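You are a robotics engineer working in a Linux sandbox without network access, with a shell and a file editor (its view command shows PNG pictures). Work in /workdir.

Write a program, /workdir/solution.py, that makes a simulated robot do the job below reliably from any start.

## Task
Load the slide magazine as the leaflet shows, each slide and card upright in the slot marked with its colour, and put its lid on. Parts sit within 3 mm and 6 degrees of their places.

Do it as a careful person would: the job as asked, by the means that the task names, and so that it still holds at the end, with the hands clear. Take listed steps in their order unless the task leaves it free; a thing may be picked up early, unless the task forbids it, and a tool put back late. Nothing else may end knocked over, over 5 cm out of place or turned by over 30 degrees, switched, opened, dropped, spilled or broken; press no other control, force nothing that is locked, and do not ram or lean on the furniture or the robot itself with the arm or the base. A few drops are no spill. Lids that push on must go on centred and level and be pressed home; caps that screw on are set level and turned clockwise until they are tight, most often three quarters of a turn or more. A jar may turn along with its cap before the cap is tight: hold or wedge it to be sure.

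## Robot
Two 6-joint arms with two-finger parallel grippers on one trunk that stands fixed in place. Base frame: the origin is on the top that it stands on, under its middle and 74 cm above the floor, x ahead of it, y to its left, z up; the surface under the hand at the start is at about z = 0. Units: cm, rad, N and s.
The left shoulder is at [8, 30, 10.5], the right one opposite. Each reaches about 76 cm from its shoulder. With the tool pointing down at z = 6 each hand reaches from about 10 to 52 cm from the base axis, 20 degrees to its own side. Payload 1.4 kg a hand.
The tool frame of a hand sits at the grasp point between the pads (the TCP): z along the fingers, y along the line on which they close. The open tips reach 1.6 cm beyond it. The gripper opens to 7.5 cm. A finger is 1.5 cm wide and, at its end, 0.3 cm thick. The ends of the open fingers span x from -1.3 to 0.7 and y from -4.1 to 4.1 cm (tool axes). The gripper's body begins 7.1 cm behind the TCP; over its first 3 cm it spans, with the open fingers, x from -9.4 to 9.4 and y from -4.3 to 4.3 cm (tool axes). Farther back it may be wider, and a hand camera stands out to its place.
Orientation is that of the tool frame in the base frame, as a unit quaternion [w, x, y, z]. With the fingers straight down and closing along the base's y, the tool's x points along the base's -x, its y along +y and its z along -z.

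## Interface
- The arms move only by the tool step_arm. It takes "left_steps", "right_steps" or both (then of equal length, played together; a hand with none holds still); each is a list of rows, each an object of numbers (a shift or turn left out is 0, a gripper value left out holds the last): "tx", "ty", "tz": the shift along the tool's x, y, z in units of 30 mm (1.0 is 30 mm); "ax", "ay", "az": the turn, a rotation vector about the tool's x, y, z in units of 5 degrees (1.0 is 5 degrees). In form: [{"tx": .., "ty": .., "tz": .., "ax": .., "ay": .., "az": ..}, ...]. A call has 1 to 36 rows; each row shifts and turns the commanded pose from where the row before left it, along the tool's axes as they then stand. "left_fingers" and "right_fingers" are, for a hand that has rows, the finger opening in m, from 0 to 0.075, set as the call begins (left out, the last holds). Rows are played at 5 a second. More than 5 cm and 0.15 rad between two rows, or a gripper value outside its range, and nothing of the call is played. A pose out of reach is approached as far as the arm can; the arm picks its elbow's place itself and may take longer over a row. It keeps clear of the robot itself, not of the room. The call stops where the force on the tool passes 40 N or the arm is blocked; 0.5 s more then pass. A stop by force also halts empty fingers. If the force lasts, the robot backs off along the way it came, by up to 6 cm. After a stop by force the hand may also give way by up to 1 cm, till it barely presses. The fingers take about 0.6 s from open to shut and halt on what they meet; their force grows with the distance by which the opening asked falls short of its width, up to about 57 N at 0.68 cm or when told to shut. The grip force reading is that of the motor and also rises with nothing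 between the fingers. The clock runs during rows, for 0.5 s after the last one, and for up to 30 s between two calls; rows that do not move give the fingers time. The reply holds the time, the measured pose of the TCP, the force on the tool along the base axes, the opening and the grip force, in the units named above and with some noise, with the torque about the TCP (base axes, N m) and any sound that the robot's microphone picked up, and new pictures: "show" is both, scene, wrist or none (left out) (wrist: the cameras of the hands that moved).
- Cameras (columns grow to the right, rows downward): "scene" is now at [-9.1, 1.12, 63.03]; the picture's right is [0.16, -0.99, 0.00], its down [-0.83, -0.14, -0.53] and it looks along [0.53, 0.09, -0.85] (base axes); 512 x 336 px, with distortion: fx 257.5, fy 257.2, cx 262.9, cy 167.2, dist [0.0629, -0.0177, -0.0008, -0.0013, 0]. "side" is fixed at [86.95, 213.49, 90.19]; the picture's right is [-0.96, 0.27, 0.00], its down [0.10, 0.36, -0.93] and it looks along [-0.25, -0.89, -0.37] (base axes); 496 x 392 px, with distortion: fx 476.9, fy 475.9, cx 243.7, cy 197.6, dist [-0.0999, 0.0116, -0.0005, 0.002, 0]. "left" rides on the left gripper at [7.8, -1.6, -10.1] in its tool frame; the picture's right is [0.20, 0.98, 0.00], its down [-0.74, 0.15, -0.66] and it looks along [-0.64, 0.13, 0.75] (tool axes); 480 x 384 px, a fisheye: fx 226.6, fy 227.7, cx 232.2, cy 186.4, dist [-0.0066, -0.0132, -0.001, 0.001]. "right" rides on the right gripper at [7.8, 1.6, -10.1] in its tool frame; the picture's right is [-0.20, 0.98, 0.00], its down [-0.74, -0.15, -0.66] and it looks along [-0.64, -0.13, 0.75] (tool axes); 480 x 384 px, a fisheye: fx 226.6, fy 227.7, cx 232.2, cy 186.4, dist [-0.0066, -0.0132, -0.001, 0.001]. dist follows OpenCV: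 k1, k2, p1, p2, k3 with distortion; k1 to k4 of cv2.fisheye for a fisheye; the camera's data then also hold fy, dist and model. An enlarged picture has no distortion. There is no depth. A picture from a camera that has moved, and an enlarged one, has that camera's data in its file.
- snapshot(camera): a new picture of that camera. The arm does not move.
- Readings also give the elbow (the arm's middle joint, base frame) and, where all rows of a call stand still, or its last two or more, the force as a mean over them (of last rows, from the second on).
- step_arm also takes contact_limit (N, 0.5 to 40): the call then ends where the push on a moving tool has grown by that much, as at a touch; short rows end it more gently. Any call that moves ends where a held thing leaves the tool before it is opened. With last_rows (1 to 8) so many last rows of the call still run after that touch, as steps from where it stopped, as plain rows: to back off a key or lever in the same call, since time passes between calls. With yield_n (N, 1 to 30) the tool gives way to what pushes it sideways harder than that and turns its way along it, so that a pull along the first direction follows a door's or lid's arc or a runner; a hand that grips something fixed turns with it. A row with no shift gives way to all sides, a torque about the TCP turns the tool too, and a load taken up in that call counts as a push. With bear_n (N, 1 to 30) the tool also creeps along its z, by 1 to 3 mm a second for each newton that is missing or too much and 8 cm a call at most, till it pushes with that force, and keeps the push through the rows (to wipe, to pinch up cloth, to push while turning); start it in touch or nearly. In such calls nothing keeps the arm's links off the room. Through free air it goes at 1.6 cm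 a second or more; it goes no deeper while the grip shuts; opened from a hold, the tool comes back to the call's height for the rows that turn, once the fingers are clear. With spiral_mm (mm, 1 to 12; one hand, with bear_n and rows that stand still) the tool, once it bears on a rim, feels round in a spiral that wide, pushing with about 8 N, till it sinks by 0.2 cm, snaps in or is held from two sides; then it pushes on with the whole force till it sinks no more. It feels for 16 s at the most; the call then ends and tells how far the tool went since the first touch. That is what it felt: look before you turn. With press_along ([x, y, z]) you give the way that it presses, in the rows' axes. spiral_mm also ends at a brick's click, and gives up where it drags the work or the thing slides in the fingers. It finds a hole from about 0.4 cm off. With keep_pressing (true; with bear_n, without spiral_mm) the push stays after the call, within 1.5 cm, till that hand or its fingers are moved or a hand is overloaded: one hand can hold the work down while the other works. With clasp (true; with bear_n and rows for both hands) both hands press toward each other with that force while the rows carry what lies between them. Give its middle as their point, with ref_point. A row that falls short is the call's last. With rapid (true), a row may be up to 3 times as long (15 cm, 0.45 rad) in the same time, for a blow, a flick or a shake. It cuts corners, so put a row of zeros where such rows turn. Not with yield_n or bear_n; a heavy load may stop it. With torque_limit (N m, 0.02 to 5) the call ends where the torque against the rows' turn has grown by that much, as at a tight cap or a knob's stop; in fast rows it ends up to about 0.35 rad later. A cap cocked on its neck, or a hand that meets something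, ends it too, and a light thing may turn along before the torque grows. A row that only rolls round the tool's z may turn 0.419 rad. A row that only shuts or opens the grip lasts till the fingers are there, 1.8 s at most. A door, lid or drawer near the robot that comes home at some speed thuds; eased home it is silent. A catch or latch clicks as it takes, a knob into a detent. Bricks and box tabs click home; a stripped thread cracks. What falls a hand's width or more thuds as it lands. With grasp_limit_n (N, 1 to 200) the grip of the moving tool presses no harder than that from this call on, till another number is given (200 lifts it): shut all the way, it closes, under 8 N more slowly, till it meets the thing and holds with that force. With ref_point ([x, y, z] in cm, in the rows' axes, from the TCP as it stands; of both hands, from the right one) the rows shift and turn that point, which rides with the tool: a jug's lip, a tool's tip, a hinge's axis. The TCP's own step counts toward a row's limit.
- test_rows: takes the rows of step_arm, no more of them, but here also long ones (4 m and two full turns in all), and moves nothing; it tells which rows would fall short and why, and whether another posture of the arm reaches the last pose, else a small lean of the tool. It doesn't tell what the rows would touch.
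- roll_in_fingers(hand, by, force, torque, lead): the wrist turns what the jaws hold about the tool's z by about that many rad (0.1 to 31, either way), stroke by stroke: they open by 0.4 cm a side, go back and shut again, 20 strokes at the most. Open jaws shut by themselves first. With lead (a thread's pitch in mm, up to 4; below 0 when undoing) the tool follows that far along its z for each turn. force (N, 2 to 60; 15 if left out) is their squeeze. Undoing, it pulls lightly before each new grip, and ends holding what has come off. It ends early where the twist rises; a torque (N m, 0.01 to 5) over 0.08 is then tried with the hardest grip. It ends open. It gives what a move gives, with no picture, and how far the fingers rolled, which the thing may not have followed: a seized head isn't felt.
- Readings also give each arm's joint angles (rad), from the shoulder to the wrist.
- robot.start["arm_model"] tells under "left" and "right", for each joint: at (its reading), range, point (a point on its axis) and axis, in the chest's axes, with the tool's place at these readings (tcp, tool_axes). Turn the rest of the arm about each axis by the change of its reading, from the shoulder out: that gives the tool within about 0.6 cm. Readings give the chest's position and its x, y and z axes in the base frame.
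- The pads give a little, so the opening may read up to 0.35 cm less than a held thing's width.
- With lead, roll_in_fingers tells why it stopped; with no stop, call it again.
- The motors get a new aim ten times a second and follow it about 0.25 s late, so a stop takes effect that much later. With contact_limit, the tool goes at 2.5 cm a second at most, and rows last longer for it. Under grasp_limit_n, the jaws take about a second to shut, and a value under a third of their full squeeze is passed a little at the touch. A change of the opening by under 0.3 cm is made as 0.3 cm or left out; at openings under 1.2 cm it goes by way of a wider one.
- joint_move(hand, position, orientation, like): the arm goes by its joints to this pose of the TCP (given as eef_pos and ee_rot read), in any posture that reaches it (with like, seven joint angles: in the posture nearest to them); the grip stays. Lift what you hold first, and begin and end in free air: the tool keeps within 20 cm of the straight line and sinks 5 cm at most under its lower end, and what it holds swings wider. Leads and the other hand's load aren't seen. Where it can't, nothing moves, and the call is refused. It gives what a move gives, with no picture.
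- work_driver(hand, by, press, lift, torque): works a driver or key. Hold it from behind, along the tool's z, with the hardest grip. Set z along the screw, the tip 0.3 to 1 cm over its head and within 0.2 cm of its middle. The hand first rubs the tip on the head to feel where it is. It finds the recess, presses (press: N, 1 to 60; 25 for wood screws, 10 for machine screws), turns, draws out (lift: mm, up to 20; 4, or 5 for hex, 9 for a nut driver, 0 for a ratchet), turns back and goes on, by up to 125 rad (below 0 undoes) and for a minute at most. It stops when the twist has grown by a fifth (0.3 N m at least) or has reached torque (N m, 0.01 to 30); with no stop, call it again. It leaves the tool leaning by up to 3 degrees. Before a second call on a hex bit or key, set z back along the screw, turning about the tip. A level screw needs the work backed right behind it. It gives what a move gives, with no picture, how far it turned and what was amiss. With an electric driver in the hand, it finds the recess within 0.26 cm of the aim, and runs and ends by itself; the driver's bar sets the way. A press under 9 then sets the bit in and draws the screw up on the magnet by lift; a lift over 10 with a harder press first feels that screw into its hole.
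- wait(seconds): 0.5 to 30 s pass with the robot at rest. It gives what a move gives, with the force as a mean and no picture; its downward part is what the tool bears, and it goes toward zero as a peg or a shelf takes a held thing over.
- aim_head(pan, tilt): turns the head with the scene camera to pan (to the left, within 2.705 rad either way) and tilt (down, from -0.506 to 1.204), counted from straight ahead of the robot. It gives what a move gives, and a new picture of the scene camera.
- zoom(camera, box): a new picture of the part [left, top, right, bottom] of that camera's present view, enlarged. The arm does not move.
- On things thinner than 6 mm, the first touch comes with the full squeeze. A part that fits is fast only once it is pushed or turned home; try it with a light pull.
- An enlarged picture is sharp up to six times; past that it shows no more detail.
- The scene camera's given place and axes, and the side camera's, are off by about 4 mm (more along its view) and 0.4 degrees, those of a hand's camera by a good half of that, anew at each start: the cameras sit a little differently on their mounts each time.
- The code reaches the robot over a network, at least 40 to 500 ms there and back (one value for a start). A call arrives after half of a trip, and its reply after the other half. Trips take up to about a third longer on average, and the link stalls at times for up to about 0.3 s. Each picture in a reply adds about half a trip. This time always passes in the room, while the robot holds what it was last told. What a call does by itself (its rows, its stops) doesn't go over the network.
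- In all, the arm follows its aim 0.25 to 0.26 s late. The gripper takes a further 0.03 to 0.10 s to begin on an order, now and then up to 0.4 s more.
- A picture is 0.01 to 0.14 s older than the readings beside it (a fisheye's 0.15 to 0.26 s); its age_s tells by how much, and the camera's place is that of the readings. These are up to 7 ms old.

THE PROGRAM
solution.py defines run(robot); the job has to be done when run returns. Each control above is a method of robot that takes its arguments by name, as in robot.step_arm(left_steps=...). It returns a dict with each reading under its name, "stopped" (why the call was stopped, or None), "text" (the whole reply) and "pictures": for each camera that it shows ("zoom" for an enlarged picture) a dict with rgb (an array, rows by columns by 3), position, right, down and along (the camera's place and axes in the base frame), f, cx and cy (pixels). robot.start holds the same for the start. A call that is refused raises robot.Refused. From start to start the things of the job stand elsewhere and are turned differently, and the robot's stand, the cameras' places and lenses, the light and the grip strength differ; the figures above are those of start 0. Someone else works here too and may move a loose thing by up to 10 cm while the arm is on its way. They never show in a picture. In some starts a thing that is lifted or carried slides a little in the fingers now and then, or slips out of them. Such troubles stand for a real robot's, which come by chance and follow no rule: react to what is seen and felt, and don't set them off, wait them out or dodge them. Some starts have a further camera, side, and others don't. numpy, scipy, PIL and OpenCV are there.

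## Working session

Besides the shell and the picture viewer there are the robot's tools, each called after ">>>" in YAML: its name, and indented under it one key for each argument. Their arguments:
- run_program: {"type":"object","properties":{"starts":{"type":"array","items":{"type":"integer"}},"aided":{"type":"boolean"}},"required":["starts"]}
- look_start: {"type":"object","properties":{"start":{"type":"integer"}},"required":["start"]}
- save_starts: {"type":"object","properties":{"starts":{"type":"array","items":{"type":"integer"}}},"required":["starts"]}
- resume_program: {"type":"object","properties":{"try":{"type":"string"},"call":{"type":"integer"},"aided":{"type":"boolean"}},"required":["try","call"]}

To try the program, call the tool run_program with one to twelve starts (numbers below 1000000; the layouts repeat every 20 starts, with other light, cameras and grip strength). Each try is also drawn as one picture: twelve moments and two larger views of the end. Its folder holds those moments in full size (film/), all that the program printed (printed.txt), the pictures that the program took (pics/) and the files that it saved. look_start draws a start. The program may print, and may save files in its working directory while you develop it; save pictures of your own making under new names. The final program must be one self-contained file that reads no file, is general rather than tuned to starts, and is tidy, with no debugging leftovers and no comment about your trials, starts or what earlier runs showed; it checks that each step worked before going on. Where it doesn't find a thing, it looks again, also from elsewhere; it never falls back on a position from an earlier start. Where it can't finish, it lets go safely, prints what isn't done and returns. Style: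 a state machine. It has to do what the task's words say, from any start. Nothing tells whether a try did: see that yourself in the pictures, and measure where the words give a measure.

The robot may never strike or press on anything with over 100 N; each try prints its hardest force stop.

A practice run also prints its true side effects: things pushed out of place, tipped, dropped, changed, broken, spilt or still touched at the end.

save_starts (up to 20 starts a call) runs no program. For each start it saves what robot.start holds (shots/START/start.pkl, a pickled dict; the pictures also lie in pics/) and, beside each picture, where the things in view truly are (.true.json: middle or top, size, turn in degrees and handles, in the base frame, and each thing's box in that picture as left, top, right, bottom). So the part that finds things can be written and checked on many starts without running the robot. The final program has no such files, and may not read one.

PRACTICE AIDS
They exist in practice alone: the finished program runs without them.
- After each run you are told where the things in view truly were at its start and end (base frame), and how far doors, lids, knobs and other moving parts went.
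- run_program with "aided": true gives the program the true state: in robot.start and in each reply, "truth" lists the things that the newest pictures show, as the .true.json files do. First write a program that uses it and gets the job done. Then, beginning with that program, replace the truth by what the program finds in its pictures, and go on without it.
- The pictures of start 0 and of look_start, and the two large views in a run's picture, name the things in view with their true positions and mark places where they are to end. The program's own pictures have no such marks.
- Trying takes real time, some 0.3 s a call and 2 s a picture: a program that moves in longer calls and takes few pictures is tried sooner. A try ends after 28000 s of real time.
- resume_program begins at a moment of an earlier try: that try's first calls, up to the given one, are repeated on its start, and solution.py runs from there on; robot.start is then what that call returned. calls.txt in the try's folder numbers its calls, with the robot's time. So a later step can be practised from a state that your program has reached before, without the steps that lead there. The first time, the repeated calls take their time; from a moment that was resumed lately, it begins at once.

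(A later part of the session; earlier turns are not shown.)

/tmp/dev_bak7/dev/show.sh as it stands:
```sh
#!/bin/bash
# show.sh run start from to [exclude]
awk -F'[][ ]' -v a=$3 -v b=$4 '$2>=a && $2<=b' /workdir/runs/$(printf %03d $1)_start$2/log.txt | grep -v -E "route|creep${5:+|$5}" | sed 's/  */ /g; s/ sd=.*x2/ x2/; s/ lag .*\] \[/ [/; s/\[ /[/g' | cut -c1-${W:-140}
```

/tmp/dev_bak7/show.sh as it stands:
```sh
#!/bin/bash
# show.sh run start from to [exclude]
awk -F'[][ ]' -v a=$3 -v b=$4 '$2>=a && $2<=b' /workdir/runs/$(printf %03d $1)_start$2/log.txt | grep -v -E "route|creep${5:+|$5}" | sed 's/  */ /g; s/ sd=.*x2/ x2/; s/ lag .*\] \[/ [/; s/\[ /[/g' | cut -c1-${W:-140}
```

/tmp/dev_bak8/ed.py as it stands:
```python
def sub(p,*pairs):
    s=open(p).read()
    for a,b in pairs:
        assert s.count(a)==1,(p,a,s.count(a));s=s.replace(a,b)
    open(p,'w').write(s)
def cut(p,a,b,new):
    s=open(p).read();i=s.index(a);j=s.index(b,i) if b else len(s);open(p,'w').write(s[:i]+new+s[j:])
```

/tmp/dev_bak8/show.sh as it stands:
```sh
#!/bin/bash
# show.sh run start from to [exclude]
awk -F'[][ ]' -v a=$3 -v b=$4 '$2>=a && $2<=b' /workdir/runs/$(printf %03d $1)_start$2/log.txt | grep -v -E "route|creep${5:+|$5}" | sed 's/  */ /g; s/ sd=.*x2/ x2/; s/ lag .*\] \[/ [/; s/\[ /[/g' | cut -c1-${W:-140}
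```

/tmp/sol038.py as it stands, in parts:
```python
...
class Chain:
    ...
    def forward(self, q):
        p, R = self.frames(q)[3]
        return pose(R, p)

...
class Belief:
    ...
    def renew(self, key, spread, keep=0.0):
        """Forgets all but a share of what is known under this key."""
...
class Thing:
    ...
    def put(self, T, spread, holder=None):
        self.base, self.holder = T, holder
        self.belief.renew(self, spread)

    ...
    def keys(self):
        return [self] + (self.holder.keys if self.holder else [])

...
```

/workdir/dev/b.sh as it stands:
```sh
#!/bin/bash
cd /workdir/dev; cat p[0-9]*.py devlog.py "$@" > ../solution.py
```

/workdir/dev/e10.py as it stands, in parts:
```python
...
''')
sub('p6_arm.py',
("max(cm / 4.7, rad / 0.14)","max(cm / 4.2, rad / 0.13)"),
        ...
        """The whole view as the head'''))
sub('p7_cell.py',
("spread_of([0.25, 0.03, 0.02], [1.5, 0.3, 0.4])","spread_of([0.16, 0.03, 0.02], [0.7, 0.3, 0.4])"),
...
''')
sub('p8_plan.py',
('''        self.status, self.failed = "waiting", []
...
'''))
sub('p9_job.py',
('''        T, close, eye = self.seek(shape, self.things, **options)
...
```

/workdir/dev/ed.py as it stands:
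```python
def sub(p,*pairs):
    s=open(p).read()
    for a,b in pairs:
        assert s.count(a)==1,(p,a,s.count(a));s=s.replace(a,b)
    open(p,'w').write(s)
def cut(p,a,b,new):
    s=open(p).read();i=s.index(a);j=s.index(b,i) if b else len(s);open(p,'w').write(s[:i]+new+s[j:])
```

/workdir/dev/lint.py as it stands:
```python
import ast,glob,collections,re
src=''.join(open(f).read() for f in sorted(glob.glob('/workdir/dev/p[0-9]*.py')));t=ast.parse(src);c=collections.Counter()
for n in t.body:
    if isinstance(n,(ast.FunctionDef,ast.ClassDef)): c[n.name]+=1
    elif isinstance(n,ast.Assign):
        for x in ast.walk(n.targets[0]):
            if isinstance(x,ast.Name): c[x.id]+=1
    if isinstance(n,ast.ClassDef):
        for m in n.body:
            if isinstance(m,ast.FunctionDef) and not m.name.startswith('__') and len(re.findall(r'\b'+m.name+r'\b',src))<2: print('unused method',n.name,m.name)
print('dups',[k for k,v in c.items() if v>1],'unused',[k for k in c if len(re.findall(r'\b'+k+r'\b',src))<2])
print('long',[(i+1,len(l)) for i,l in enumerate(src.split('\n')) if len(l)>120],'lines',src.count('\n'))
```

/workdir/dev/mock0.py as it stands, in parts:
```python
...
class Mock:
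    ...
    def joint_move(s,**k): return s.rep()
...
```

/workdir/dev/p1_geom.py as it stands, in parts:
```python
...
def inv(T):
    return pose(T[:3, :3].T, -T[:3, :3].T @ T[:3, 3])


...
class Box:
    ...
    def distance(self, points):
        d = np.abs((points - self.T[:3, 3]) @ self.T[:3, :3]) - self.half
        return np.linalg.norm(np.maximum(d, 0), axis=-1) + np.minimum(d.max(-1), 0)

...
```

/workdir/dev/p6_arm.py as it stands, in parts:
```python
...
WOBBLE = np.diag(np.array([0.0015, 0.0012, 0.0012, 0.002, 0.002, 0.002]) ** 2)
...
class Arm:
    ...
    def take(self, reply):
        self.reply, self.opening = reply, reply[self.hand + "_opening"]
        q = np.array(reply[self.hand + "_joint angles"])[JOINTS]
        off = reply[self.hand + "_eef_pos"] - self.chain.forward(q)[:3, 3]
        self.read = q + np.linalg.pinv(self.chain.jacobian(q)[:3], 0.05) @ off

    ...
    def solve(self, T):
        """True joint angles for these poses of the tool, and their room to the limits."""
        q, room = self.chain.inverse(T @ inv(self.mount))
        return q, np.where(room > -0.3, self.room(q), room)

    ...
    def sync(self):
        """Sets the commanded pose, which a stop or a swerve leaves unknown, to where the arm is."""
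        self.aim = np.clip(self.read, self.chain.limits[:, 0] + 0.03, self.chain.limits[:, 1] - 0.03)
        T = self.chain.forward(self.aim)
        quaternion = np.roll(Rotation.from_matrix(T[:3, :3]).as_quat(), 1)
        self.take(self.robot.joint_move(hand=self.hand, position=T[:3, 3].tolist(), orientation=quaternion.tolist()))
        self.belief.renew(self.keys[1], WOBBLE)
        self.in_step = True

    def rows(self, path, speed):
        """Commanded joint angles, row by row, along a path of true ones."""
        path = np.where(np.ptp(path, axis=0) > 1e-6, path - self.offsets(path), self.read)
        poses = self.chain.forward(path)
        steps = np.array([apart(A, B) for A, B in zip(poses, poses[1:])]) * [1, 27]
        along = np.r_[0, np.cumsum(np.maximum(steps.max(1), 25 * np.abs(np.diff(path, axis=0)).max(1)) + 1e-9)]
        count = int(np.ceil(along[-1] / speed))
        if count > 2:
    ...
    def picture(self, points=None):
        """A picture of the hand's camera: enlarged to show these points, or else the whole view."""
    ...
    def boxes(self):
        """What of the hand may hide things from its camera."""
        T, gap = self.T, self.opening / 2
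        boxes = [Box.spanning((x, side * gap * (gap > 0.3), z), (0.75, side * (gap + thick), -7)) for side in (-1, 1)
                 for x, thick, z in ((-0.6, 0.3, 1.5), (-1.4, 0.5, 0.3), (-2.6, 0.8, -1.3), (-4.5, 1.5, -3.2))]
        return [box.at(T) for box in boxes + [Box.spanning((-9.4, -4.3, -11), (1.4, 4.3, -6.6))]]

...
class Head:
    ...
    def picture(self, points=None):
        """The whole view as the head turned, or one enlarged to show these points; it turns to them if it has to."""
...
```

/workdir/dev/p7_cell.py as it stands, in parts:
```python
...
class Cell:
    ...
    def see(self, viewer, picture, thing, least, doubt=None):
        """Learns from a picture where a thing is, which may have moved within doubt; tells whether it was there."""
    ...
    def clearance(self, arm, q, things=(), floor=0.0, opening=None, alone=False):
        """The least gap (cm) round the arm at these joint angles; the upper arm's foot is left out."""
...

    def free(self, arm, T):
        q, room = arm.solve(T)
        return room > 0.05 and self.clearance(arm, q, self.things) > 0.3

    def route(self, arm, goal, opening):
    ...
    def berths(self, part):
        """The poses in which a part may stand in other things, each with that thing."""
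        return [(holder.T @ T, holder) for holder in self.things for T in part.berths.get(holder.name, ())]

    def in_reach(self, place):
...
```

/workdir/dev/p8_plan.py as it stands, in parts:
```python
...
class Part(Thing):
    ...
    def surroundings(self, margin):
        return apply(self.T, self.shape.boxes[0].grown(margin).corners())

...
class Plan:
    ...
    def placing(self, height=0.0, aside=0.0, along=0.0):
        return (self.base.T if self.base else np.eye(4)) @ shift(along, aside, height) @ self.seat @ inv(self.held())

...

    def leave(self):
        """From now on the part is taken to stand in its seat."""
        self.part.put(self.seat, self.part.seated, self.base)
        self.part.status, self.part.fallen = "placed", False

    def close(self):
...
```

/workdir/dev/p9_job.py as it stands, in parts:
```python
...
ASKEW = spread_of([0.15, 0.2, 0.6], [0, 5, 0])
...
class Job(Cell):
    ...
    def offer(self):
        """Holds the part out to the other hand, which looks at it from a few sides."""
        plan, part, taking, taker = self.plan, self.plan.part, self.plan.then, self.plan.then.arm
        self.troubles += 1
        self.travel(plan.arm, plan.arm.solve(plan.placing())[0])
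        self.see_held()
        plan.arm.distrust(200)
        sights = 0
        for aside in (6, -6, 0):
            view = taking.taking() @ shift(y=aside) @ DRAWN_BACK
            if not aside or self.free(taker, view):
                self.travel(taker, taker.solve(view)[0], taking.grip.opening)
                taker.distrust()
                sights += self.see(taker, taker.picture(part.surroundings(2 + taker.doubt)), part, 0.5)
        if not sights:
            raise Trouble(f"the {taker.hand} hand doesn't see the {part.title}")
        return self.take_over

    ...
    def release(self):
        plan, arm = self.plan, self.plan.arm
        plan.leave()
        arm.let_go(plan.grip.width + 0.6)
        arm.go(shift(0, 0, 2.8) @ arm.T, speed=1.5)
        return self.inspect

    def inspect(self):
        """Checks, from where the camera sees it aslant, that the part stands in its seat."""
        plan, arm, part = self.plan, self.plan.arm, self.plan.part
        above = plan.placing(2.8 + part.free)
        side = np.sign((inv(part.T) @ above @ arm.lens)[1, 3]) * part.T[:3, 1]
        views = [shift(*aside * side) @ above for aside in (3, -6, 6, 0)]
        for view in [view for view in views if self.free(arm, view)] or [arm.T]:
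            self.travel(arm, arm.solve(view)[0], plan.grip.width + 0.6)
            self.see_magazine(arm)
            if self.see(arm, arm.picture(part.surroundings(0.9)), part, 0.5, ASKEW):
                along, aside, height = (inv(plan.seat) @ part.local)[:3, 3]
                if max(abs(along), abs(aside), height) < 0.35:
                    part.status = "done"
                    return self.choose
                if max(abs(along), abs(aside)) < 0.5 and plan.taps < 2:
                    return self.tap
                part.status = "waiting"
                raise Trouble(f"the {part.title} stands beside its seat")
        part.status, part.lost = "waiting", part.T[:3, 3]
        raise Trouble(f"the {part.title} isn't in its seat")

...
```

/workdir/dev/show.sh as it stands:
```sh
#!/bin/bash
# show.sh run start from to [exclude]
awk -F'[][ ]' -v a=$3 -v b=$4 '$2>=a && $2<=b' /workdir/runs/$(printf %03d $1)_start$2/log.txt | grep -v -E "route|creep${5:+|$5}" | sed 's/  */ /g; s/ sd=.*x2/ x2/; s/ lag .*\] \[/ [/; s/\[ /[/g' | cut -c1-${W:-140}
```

View /workdir/runs/044_start7115/film/11_815s.png

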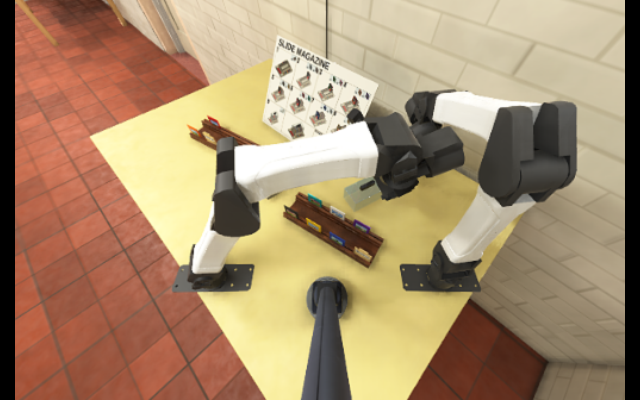

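```bash
cd /workdir/dev; W=175 ./show.sh 44 6800 72 275 'magazine s|rack +s|lid +s|SEARCH|RECOVER|CHOOSE| W |RETRIEVE' | head -70
```

```text
[76 160s] INSPECT left grey op=0.86 off=[0. 0. 0. 0. 0. 0.]
[79 176s] #52 grey s=0.24 c=0.46 n=22 d=[-0.01 0.03 -0. -0.72 -0.07 -0.14] x2=1
[82 181s] #56 grey s=0.21 c=0.32 n=21 d=[0.01 -0.05 -0.01 1.02 0.1 -0.12] x2=1
[85 186s] #60 grey s=0.27 c=0.33 n=21 d=[0.07 0.01 -0.04 -0.22 0.41 -0.03] x2=2
[88 191s] #64 grey s=0.20 c=0.42 n=21 d=[-0.01 0.06 -0. -1.09 -0.03 0.01] x2=1
[88 191s] PRINT Trouble: the grey slide isn't in its seat
[105 244s] SCAN [41. 15.] 10 sure 0.42 [40.23 17.19 3.84 36.97 102.92 105.38]
[105 244s] FOUND grey [40.2 17.2 3.8] up [0.64 0.77 0.02] n [-0.02 -0.02 1. ] None snap [0. 0.] truth ([39.1, 17.2, 3.9], 141.0, 88)
[105 244s] APPROACH left grey op=7.49 grip=[0.73 1.7 0. 87.75 -23.51 -23.51] cost=9.76 q=[0.32 0.08 2.07 0.5 1.41 -0.34]
[107 280s] #89 grey s=0.91 c=0.79 n=30 d=[-0.1 -0.03 0. 0.25 -0.41 -0.01] x2=0
[109 283s] #91 grey s=0.80 c=0.70 n=28 d=[-0.03 0.03 0.02 -0.13 -0.19 0.13] x2=0
[109 283s] GRASP left grey op=6.59
[110 285s] nudge [-0.28 0.2 -0. -0.12 0.83 0.1 ] -> [-0.24 0.1 -0.01 -0.26 0.85 0.02] [1 3 -2 -1 -2 1] [-1.3, 1.5, 6.5]
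[111 286s] nudge [-0.24 0.1 -0.01 -0.26 0.85 0.02] -> [-0.2 0.15 -0. -0.2 0.83 0. ] [-1 0 -1 1 0 -2] [-3.3, 0.7, 2.7]
[112 288s] nudge [-0.2 0.15 -0. -0.2 0.83 0. ] -> [0.43 -0.17 0.27 -0.8 -0.72 -0.05] [2 -1 0 -29 -1 2] [-0.8, 0.7, -0.1]
[113 290s] dip 0.65 [40.16 17.44 5.8 ] -> [40.15 17.43 5.57] [1 7 0 -1 1 0] [-1.7, 2.0, 5.0]
[114 296s] PRINT Trouble: the fingers missed the grey slide
[134 357s] SCAN [40. 17.] 10 sure 0.43 [40.15 16.25 3.87 41.72 101.33 100.59]
[134 357s] FOUND grey [40.1 16.3 3.9] up [0.71 0.71 -0.01] n [0. 0.01 1. ] None snap [0. 0.] truth ([39.1, 16.1, 3.8], 136.0, 90)
[135 391s] APPROACH right grey op=7.49 grip=[0. 1.68 -0.85 42.89 42.89 -82.39] cost=5.34 q=[0.95 0.83 1. 0.71 1.66 0.13]
[139 399s] #116 grey s=0.79 c=0.75 n=29 d=[2.39 1.68 -0.71 -3.39 0.67 1.11] x2=5
[139 399s] APPROACH right grey op=6.59 grip=[0. 1.68 -0.85 42.89 42.89 -82.39] cost=5.38 q=[0.96 0.77 1.12 0.61 1.69 0.15]
[143 412s] #118 grey s=0.86 c=0.70 n=27 d=[-0.03 -0.03 0.29 -0.6 -0.24 0.04] x2=1
[145 415s] #120 grey s=0.70 c=0.68 n=19 d=[0.09 -0.13 -0.06 0.14 -0.06 -0.22] x2=2
[145 415s] GRASP right grey op=6.59
[146 417s] nudge [0.25 0.04 0.51 0.32 -0.06 1.02] -> [0.04 0.07 0.24 0.45 0.64 0.78] [1 3 3 1 -9 11] [-1.7, -3.4, 0.0]
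[147 419s] dip 0.64 [39.28 15.73 5.79] -> [39.21 15.58 5.13] [0 11 0 5 0 0] [0.9, 0.2, 1.0]
[148 426s] PRINT Trouble: the fingers missed the grey slide
[167 480s] SCAN [40. 16.] 10 sure 0.42 [40.39 15.99 3.9 41.96 101.58 100.48]
[167 480s] FOUND grey [40.4 16. 3.9] up [0.71 0.71 -0.01] n [0.01 0.01 1. ] None snap [0. 0.] truth ([39.3, 15.9, 3.8], 136.0, 90)
[168 518s] APPROACH right grey op=5.62 grip=[0. 1.04 -1.17 31.3 31.3 -85.99] cost=5.20 q=[0.96 0.61 1.53 0.14 1.69 0.11]
[170 524s] #145 grey s=0.87 c=0.70 n=20 d=[0.2 0.35 -0. -3.19 -1.61 0.11] x2=2
[172 527s] #147 grey s=0.68 c=0.70 n=20 d=[0.17 0.13 -0.17 -0.2 -0.05 -0.19] x2=3
[172 527s] GRASP right grey op=6.62
[173 529s] nudge [0.48 -0.18 0.24 0.12 0.15 -0.24] -> [0.14 -0.08 0.14 0.38 1.02 0.76] [-2 -2 2 4 -27 0] [-0.1, -1.1, 0.3]
[174 530s] nudge [0.14 -0.08 0.14 0.38 1.02 0.76] -> [0.04 -0. 0.13 0.44 1.14 1.48] [-1 0 1 -1 -12 -7] [-0.3, 0.8, 0.3]
[175 531s] dip 0.54 [39.37 15.13 5.2 ] -> [39.39 15.09 5.05] [-1 3 0 0 0 0] [-0.9, -1.1, 1.2]
[176 538s] PRINT Trouble: the fingers missed the grey slide
[195 586s] SCAN [40. 16.] 10 sure 0.43 [40.38 16.01 3.89 41.68 101.53 100.75]
[195 586s] FOUND grey [40.4 16. 3.9] up [0.7 0.71 -0.01] n [0.01 0.01 1. ] None snap [0. 0.] truth ([39.2, 15.9, 3.8], 136.0, 90)
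[196 624s] APPROACH right grey op=5.65 grip=[0. 1.18 -0.85 42.89 42.89 -82.39] cost=5.61 q=[0.94 0.82 1.04 0.68 1.65 0.13]
[198 630s] #172 grey s=0.85 c=0.75 n=25 d=[-0.06 0.28 -0.33 -1.71 -1.4 0.53] x2=2
[200 633s] #174 grey s=0.75 c=0.61 n=14 d=[0.14 -0.17 -0.06 -0.18 -0.16 -0.6 ] x2=3
[200 633s] GRASP right grey op=6.66
[201 635s] nudge [0.17 -0.23 -1.04 -0.42 1.22 0.74] -> [-0.03 -0.14 -0.95 -0.8 0.62 -0.06] [10 -2 1 2 24 13] [2.9, 3.1, -1.3]
[202 637s] nudge [-0.03 -0.14 -0.95 -0.8 0.62 -0.06] -> [-0.04 -0.12 -0.92 -0.58 0.79 -0.44] [0 -1 0 0 0 8] [3.6, 4.3, -0.5]
[203 638s] nudge [-0.04 -0.12 -0.92 -0.58 0.79 -0.44] -> [-0.03 -0.09 -0.58 -0.3 0.59 -0.43] [0 -7 1 0 0 0] [2.4, 3.4, 1.3]
[204 639s] dip -0.17 [39.31 15.07 4.53] -> [39.31 15.06 4.54] [0 -1 1 0 0 0] [2.6, 3.7, 0.2]
[205 646s] PRINT Trouble: the fingers missed the grey slide
[226 695s] SCAN [40. 16.] 10 sure 0.44 [40.2 15.84 3.95 42.8 100.28 97.45]
[226 695s] FOUND grey [40.2 15.8 4. ] up [0.74 0.67 -0.02] n [-0. 0.03 1. ] None snap [0. 0.] truth ([39.1, 15.8, 3.9], 133.0, 91)
[227 732s] APPROACH right grey op=5.62 grip=[0. 1.04 -1.17 31.3 31.3 -85.99] cost=5.83 q=[0.98 0.61 1.53 0.16 1.76 0.14]
[229 738s] #199 grey s=0.87 c=0.69 n=23 d=[0.06 0.2 0.16 -2.51 -2.24 -0.13] x2=1
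[231 742s] #201 grey s=0.72 c=0.67 n=20 d=[0.04 0.08 0.01 -0.11 0.01 0.03] x2=0
[231 742s] GRASP right grey op=6.62
[232 744s] nudge [0.36 -0.02 0.19 0.33 0.03 0.96] -> [-0.03 -0.15 -0.13 0.14 1.15 1.36] [-1 -2 5 12 -18 6] [-0.3, 0.3, -0.3]
[233 745s] nudge [-0.03 -0.15 -0.13 0.14 1.15 1.36] -> [-0.06 -0.04 -0.11 0.48 1.24 1.07] [2 1 0 -3 2 8] [-0.4, 0.8, -0.5]
[234 746s] dip 0.31 [39.05 15.03 5. ] -> [39.06 15. 4.93] [0 1 0 0 0 0] [-0.2, -1.5, 0.3]
[237 751s] #203 grey s=0.78 c=0.51 n=22 d=[-0. 0.01 0.03 -0.69 -0.78 -0.71] x2=1
[237 751s] OFFER right grey op=4.93 taker=[0.73 0. 3.15 173.87 0. -46.59] w=0.3 up=True at=[28.53 -6.9 12.71 43.28 100.73 140.24] cost=1.32 q=[0.34 -0.3 2.4 0.24 0.62 -0.25] [
[239 756s] #205 grey s=0.82 c=0.59 n=22 d=[0. 0. -0.01 -0.1 -0.03 -0.09] x2=0
[241 762s] #207 grey s=0.83 c=0.69 n=33 d=[-0.18 -0.29 0.37 0.85 1.55 1.68] x2=3
[243 765s] #208 grey s=0.74 c=0.78 n=27 d=[-0.22 0.01 0.19 0.06 0.51 0.16] x2=1
[245 767s] #209 grey s=0.78 c=0.87 n=27 d=[-0.11 0.06 0.03 0.04 0.22 -0.12] x2=0
[245 767s] TAKE_OVER right grey op=4.93 off=[-0.05 -0.36 0.23 0.86 1.03 1.39]
[247 770s] #210 grey s=0.77 c=0.84 n=26 d=[-0.05 -0.02 0.05 0.11 0.1 0.1 ] x2=1
[249 773s] #211 grey s=0.80 c=0.65 n=24 d=[-0.05 -0.04 0.04 0.12 0.08 0.08] x2=1
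[250 775s] nudge [-0.1 0.33 -0.12 0.4 0.26 0.24] -> [0.06 -0.01 0.36 -1.01 -0.17 -0.15] [1 10 -5 -35 -16 15] [-0.9, 1.2, 0.6]
[254 783s] #212 grey s=0.74 c=0.83 n=24 d=[-0.09 -0.02 0.04 0.01 0.57 -0.14] x2=1
[257 790s] CARRY left grey op=0.22 off=[23.86 6.26 8.37 55.76 -55.68 -37.7 ]
```

```bash
cd /workdir/dev; rm -rf /tmp/dev_bak9; mkdir /tmp/dev_bak9; cp p[0-9]*.py /tmp/dev_bak9; cat > e_tmp.py <<'E'
from ed import sub
sub('p6_arm.py',
('''        """Sets the commanded pose, which a stop or a swerve leaves unknown, to where the arm is."""
        self.aim = np.clip(self.read, self.chain.limits[:, 0] + 0.03, self.chain.limits[:, 1] - 0.03)
        T = self.chain.forward(self.aim)
        quaternion = np.roll(Rotation.from_matrix(T[:3, :3]).as_quat(), 1)
        self.take(self.robot.joint_move(hand=self.hand, position=T[:3, 3].tolist(), orientation=quaternion.tolist()))
        self.belief.renew(self.keys[1], WOBBLE)
        self.in_step = True
''','''        """Sets the commanded pose, which a stop or a swerve leaves unknown, to where the arm is.

        Close to the robot itself this is refused, and has to wait till the arm has moved away.
        """
        aim = np.clip(self.read, self.chain.limits[:, 0] + 0.03, self.chain.limits[:, 1] - 0.03)
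        T = self.chain.forward(aim)
        position, orientation = T[:3, 3].tolist(), np.roll(Rotation.from_matrix(T[:3, :3]).as_quat(), 1).tolist()
        try:
            self.take(self.robot.joint_move(hand=self.hand, position=position, orientation=orientation))
        except self.robot.Refused:
            self.aim = self.aim if self.in_step else aim
            return
        self.belief.renew(self.keys[1], WOBBLE)
        self.aim, self.in_step = aim, True
'''))
sub('p7_cell.py',
('''    def free(self, arm, T):
        q, room = arm.solve(T)
        return room > 0.05 and self.clearance(arm, q, self.things) > 0.3
''','''    def free(self, arm, T, gap=0.3):
        q, room = arm.solve(T)
        return room > 0.05 and self.clearance(arm, q, self.things) > gap
'''),
('''        """The poses in which a part may stand in other things, each with that thing."""
        return [(holder.T @ T, holder) for holder in self.things for T in part.berths.get(holder.name, ())]
''','''        """The vacant poses in which a part may stand in other things, each with that thing."""
        taken = [thing.boxes()[0] for thing in self.things if thing.holder and thing is not part]
        berths = [(holder.T @ T, holder) for holder in self.things for T in part.berths.get(holder.name, ())]
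        return [(T, holder) for T, holder in berths if all(box.distance(T[:3, 3]) > 0.3 for box in taken)]
'''))
sub('p9_job.py',
('''self.free(taker, view):''','''self.free(taker, view, 1.5):'''),
('''            if self.see(arm, arm.picture(part.surroundings(0.9)), part, 0.5, ASKEW):
                along, aside, height = (inv(plan.seat) @ part.local)[:3, 3]
                if max(abs(along), abs(aside), height) < 0.35:
                    part.status = "done"
                    return self.choose
                if max(abs(along), abs(aside)) < 0.5 and plan.taps < 2:
                    return self.tap
                part.status = "waiting"
''','''            if self.see(arm, arm.picture(part.surroundings(0.9)), part, 0.6 if part.fallen else 0.5, ASKEW):
                along, aside, height = (inv(plan.seat) @ part.local)[:3, 3]
                if max(abs(along), abs(aside), height, -height / 2) < 0.35:
                    part.status = "done"
                    return self.choose
                if part.fallen or height < -0.7:
                    break
                if max(abs(along), abs(aside)) < 0.5 and plan.taps < 2:
                    return self.tap
                part.status = "waiting"
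'''),
('''                plan.leave()
            else:
''','''                plan.leave(fallen=True)
            else:
'''))
sub('p8_plan.py',
('''    def leave(self):
        """From now on the part is taken to stand in its seat."""
        self.part.put(self.seat, self.part.seated, self.base)
        self.part.status, self.part.fallen = "placed", False
''','''    def leave(self, fallen=False):
        """From now on the part is taken to stand in its seat; it may have fallen there."""
        self.part.put(self.seat, self.part.seated, self.base)
        self.part.status, self.part.fallen = "placed", fallen
'''))
E
python3 e_tmp.py; rm e_tmp.py; python3 lint.py; grep -n "def distance" -A8 p1_geom.py; cat mall.sh fall.sh
```

```text
dups [] unused []
long [] lines 2278
179:    def distance(self, points):
180-        d = np.abs((points - self.T[:3, 3]) @ self.T[:3, :3]) - self.half
181-        return np.linalg.norm(np.maximum(d, 0), axis=-1) + np.minimum(d.max(-1), 0)
182-
183-    def depth(self, points):
184-        """Where the rays from the origin through these points enter the box, as shares of the way to them."""
185-        eye, d = inv(self.T)[:3, 3], points @ self.T[:3, :3]
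186-        d = np.where(np.abs(d) < 1e-9, 1e-9, d)
187-        t0, t1 = (-self.half - eye) / d, (self.half - eye) / d
#!/bin/bash
# mock over layouts; one line each
cd /workdir/dev
one(){ MOCKDIR=/tmp/mock$1 python3 mock.py $1 > /tmp/mock$1.out 2>&1; echo "$1: $(grep -c SET_DOWN /tmp/mock$1/log.txt) stops; $(grep APPROACH /tmp/mock$1/log.txt | python3 -c "
import sys,re
o=[]
for l in sys.stdin:
    w=l.split();g=[float(x) for x in re.search(r'grip=\[(.*?)\]',l)[1].split()];c=float(re.search(r'cost=(\S+)',l)[1])
    e=w[4]!='lid' and abs(g[3])>60 and abs(g[4])>60
    o.append(w[3][0]+('E' if e else '')+(f'({w[4][:3]} {c:.1f})' if c>2.5 else ''))
print(' '.join(o))") $(tail -3 /tmp/mock$1.out | tr '\n' ' ' | cut -c1-200)"; }
export -f one
printf '%s\n' "$@" | xargs -P2 -I{} bash -c 'one {}'
#!/bin/bash
# FALL mock over layouts
cd /workdir/dev; export OMP_NUM_THREADS=1
one(){ FALL=1 MOCKDIR=/tmp/mock$1 python3 mock.py $1 > /tmp/mock$1.out 2>&1; L=/tmp/mock$1/log.txt; echo "$1: ok $(grep -c 'RESULT.* OK' $L) failed $(grep 'RESULT.*FAILED' $L | awk '{print $4}' | tr '\n' ' ') offers $(grep -c OFFER $L) tb $(grep -c Traceback $L) $(tail -1 $L)"; }
export -f one
printf '%s\n' "$@" | xargs -P2 -I{} bash -c 'one {}'
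```

```bash
cd /workdir/dev; cat > e_tmp.py <<'E'
from ed import sub
sub('p9_job.py',
('''        """Checks, from where the camera sees it aslant, that the part stands in its seat."""
        plan, arm, part = self.plan, self.plan.arm, self.plan.part
        above = plan.placing(2.8 + part.free)
''','''        """Checks, from where the camera sees it aslant, that the part stands in its seat.

        One that fell there is pushed home first; a fallen slide is easily mixed up with its neighbours.
        """
        plan, arm, part = self.plan, self.plan.arm, self.plan.part
        above, unsure = plan.placing(2.8 + part.free), part.fallen and part is not self.lid
'''),
('''part, 0.6 if part.fallen else 0.5, ASKEW):
                along, aside, height = (inv(plan.seat) @ part.local)[:3, 3]
                if max(abs(along), abs(aside), height, -height / 2) < 0.35:
                    part.status = "done"
                    return self.choose
                if part.fallen or height < -0.7:
                    break
                if max(abs(along), abs(aside)) < 0.5 and plan.taps < 2:
                    return self.tap
''','''part, 0.58 if unsure else 0.5, ASKEW):
                along, aside, height = (inv(plan.seat) @ part.local)[:3, 3]
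                off = max(abs(along), abs(aside), -height / 2)
                if max(off, height) < 0.35 and not part.fallen:
                    part.status = "done"
                    return self.choose
                if off < 0.5 and plan.taps < 2:
                    return self.tap
                if unsure:
                    break
'''))
E
python3 e_tmp.py; rm e_tmp.py; python3 lint.py; export OMP_NUM_THREADS=1; ./b.sh; ./mall.sh $(seq 0 18) | cut -c1-220; grep -h "^\[.*TAP" ../runs/*/log.txt | awk '{print $5}' | sort | uniq -c
```

```text
dups [] unused []
long [] lines 2282
1: 0 stops; l l l l l l l l l l l l l l l The magazine is loaded and its lid is on. 
0: 0 stops; l l l l l l l l l l l l l l l The magazine is loaded and its lid is on. 
2: 0 stops; l(bro 2.8) l l l l l l l(bla 4.0) l l l l l l l The magazine is loaded and its lid is on. 
3: 0 stops; l l l l l l l l l l l l l l l The magazine is loaded and its lid is on. 
4: 0 stops; r r r r r r r r r r r r r r r The magazine is loaded and its lid is on. 
5: 0 stops; r r r r r r r r r r r r r r r The magazine is loaded and its lid is on. 
6: 0 stops; l l l l l l(ora 3.2) l l l l l l l l l The magazine is loaded and its lid is on. 
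7: 0 stops; r r r r r r r r r r r r r r r The magazine is loaded and its lid is on. 
8: 0 stops; l l l l l l l l l l l l l l l The magazine is loaded and its lid is on. 
9: 0 stops; r r r r rE(pur 4.6) r r r r r r r r r r The magazine is loaded and its lid is on. 
10: 0 stops; l lE(gre 4.2) l(pin 3.0) l l l l l l lE(red 4.6) l l l l l The magazine is loaded and its lid is on. 
11: 0 stops; l l l l l l l l l l l l l l l The magazine is loaded and its lid is on. 
12: 0 stops; l l l l l l l l l l l l l l l The magazine is loaded and its lid is on. 
13: 0 stops; r r r r r l l l r l r r r r r The magazine is loaded and its lid is on. 
14: 0 stops; l l l l l l l l l l l l l l r(lid 4.9) The magazine is loaded and its lid is on. 
15: 0 stops; l l l l l l l l l l l l l l l The magazine is loaded and its lid is on. 
16: 0 stops; l l(gre 4.0) l(pin 3.3) l l l l l l lE(red 4.3) l l l l l The magazine is loaded and its lid is on. 
18: 0 stops; l l l l l l l l l l l l l l l The magazine is loaded and its lid is on. 
17: 6 stops; r r r r r r r rE(bla 4.2) r(tea 3.1) r r r r r r(lid 5.1) l(lid 2.5) The magazine is loaded and its lid is on. 
      3 blue
      3 grey
      1 lid
      1 pink
      1 white
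      2 yellow
```

```bash
cd /workdir/dev; cat p[0-9]*.py > ../solution.py; python3 -m py_compile ../solution.py && wc -l ../solution.py; head -14 ../solution.py
```

```text
2282 ../solution.py
"""Loads the slide magazine in the leaflet's order and puts its lid on.

Models of the things are fitted to the pictures, and one filter learns their poses together with the errors of the
arms and the cameras. The state machine is the class Job at the end. Units are cm, rad and N.
"""
from functools import cached_property
from itertools import product

import cv2
import numpy as np
from scipy.optimize import linear_sum_assignment
from scipy.spatial.transform import Rotation

# ---------------------------------------------------------------- poses and cameras
```

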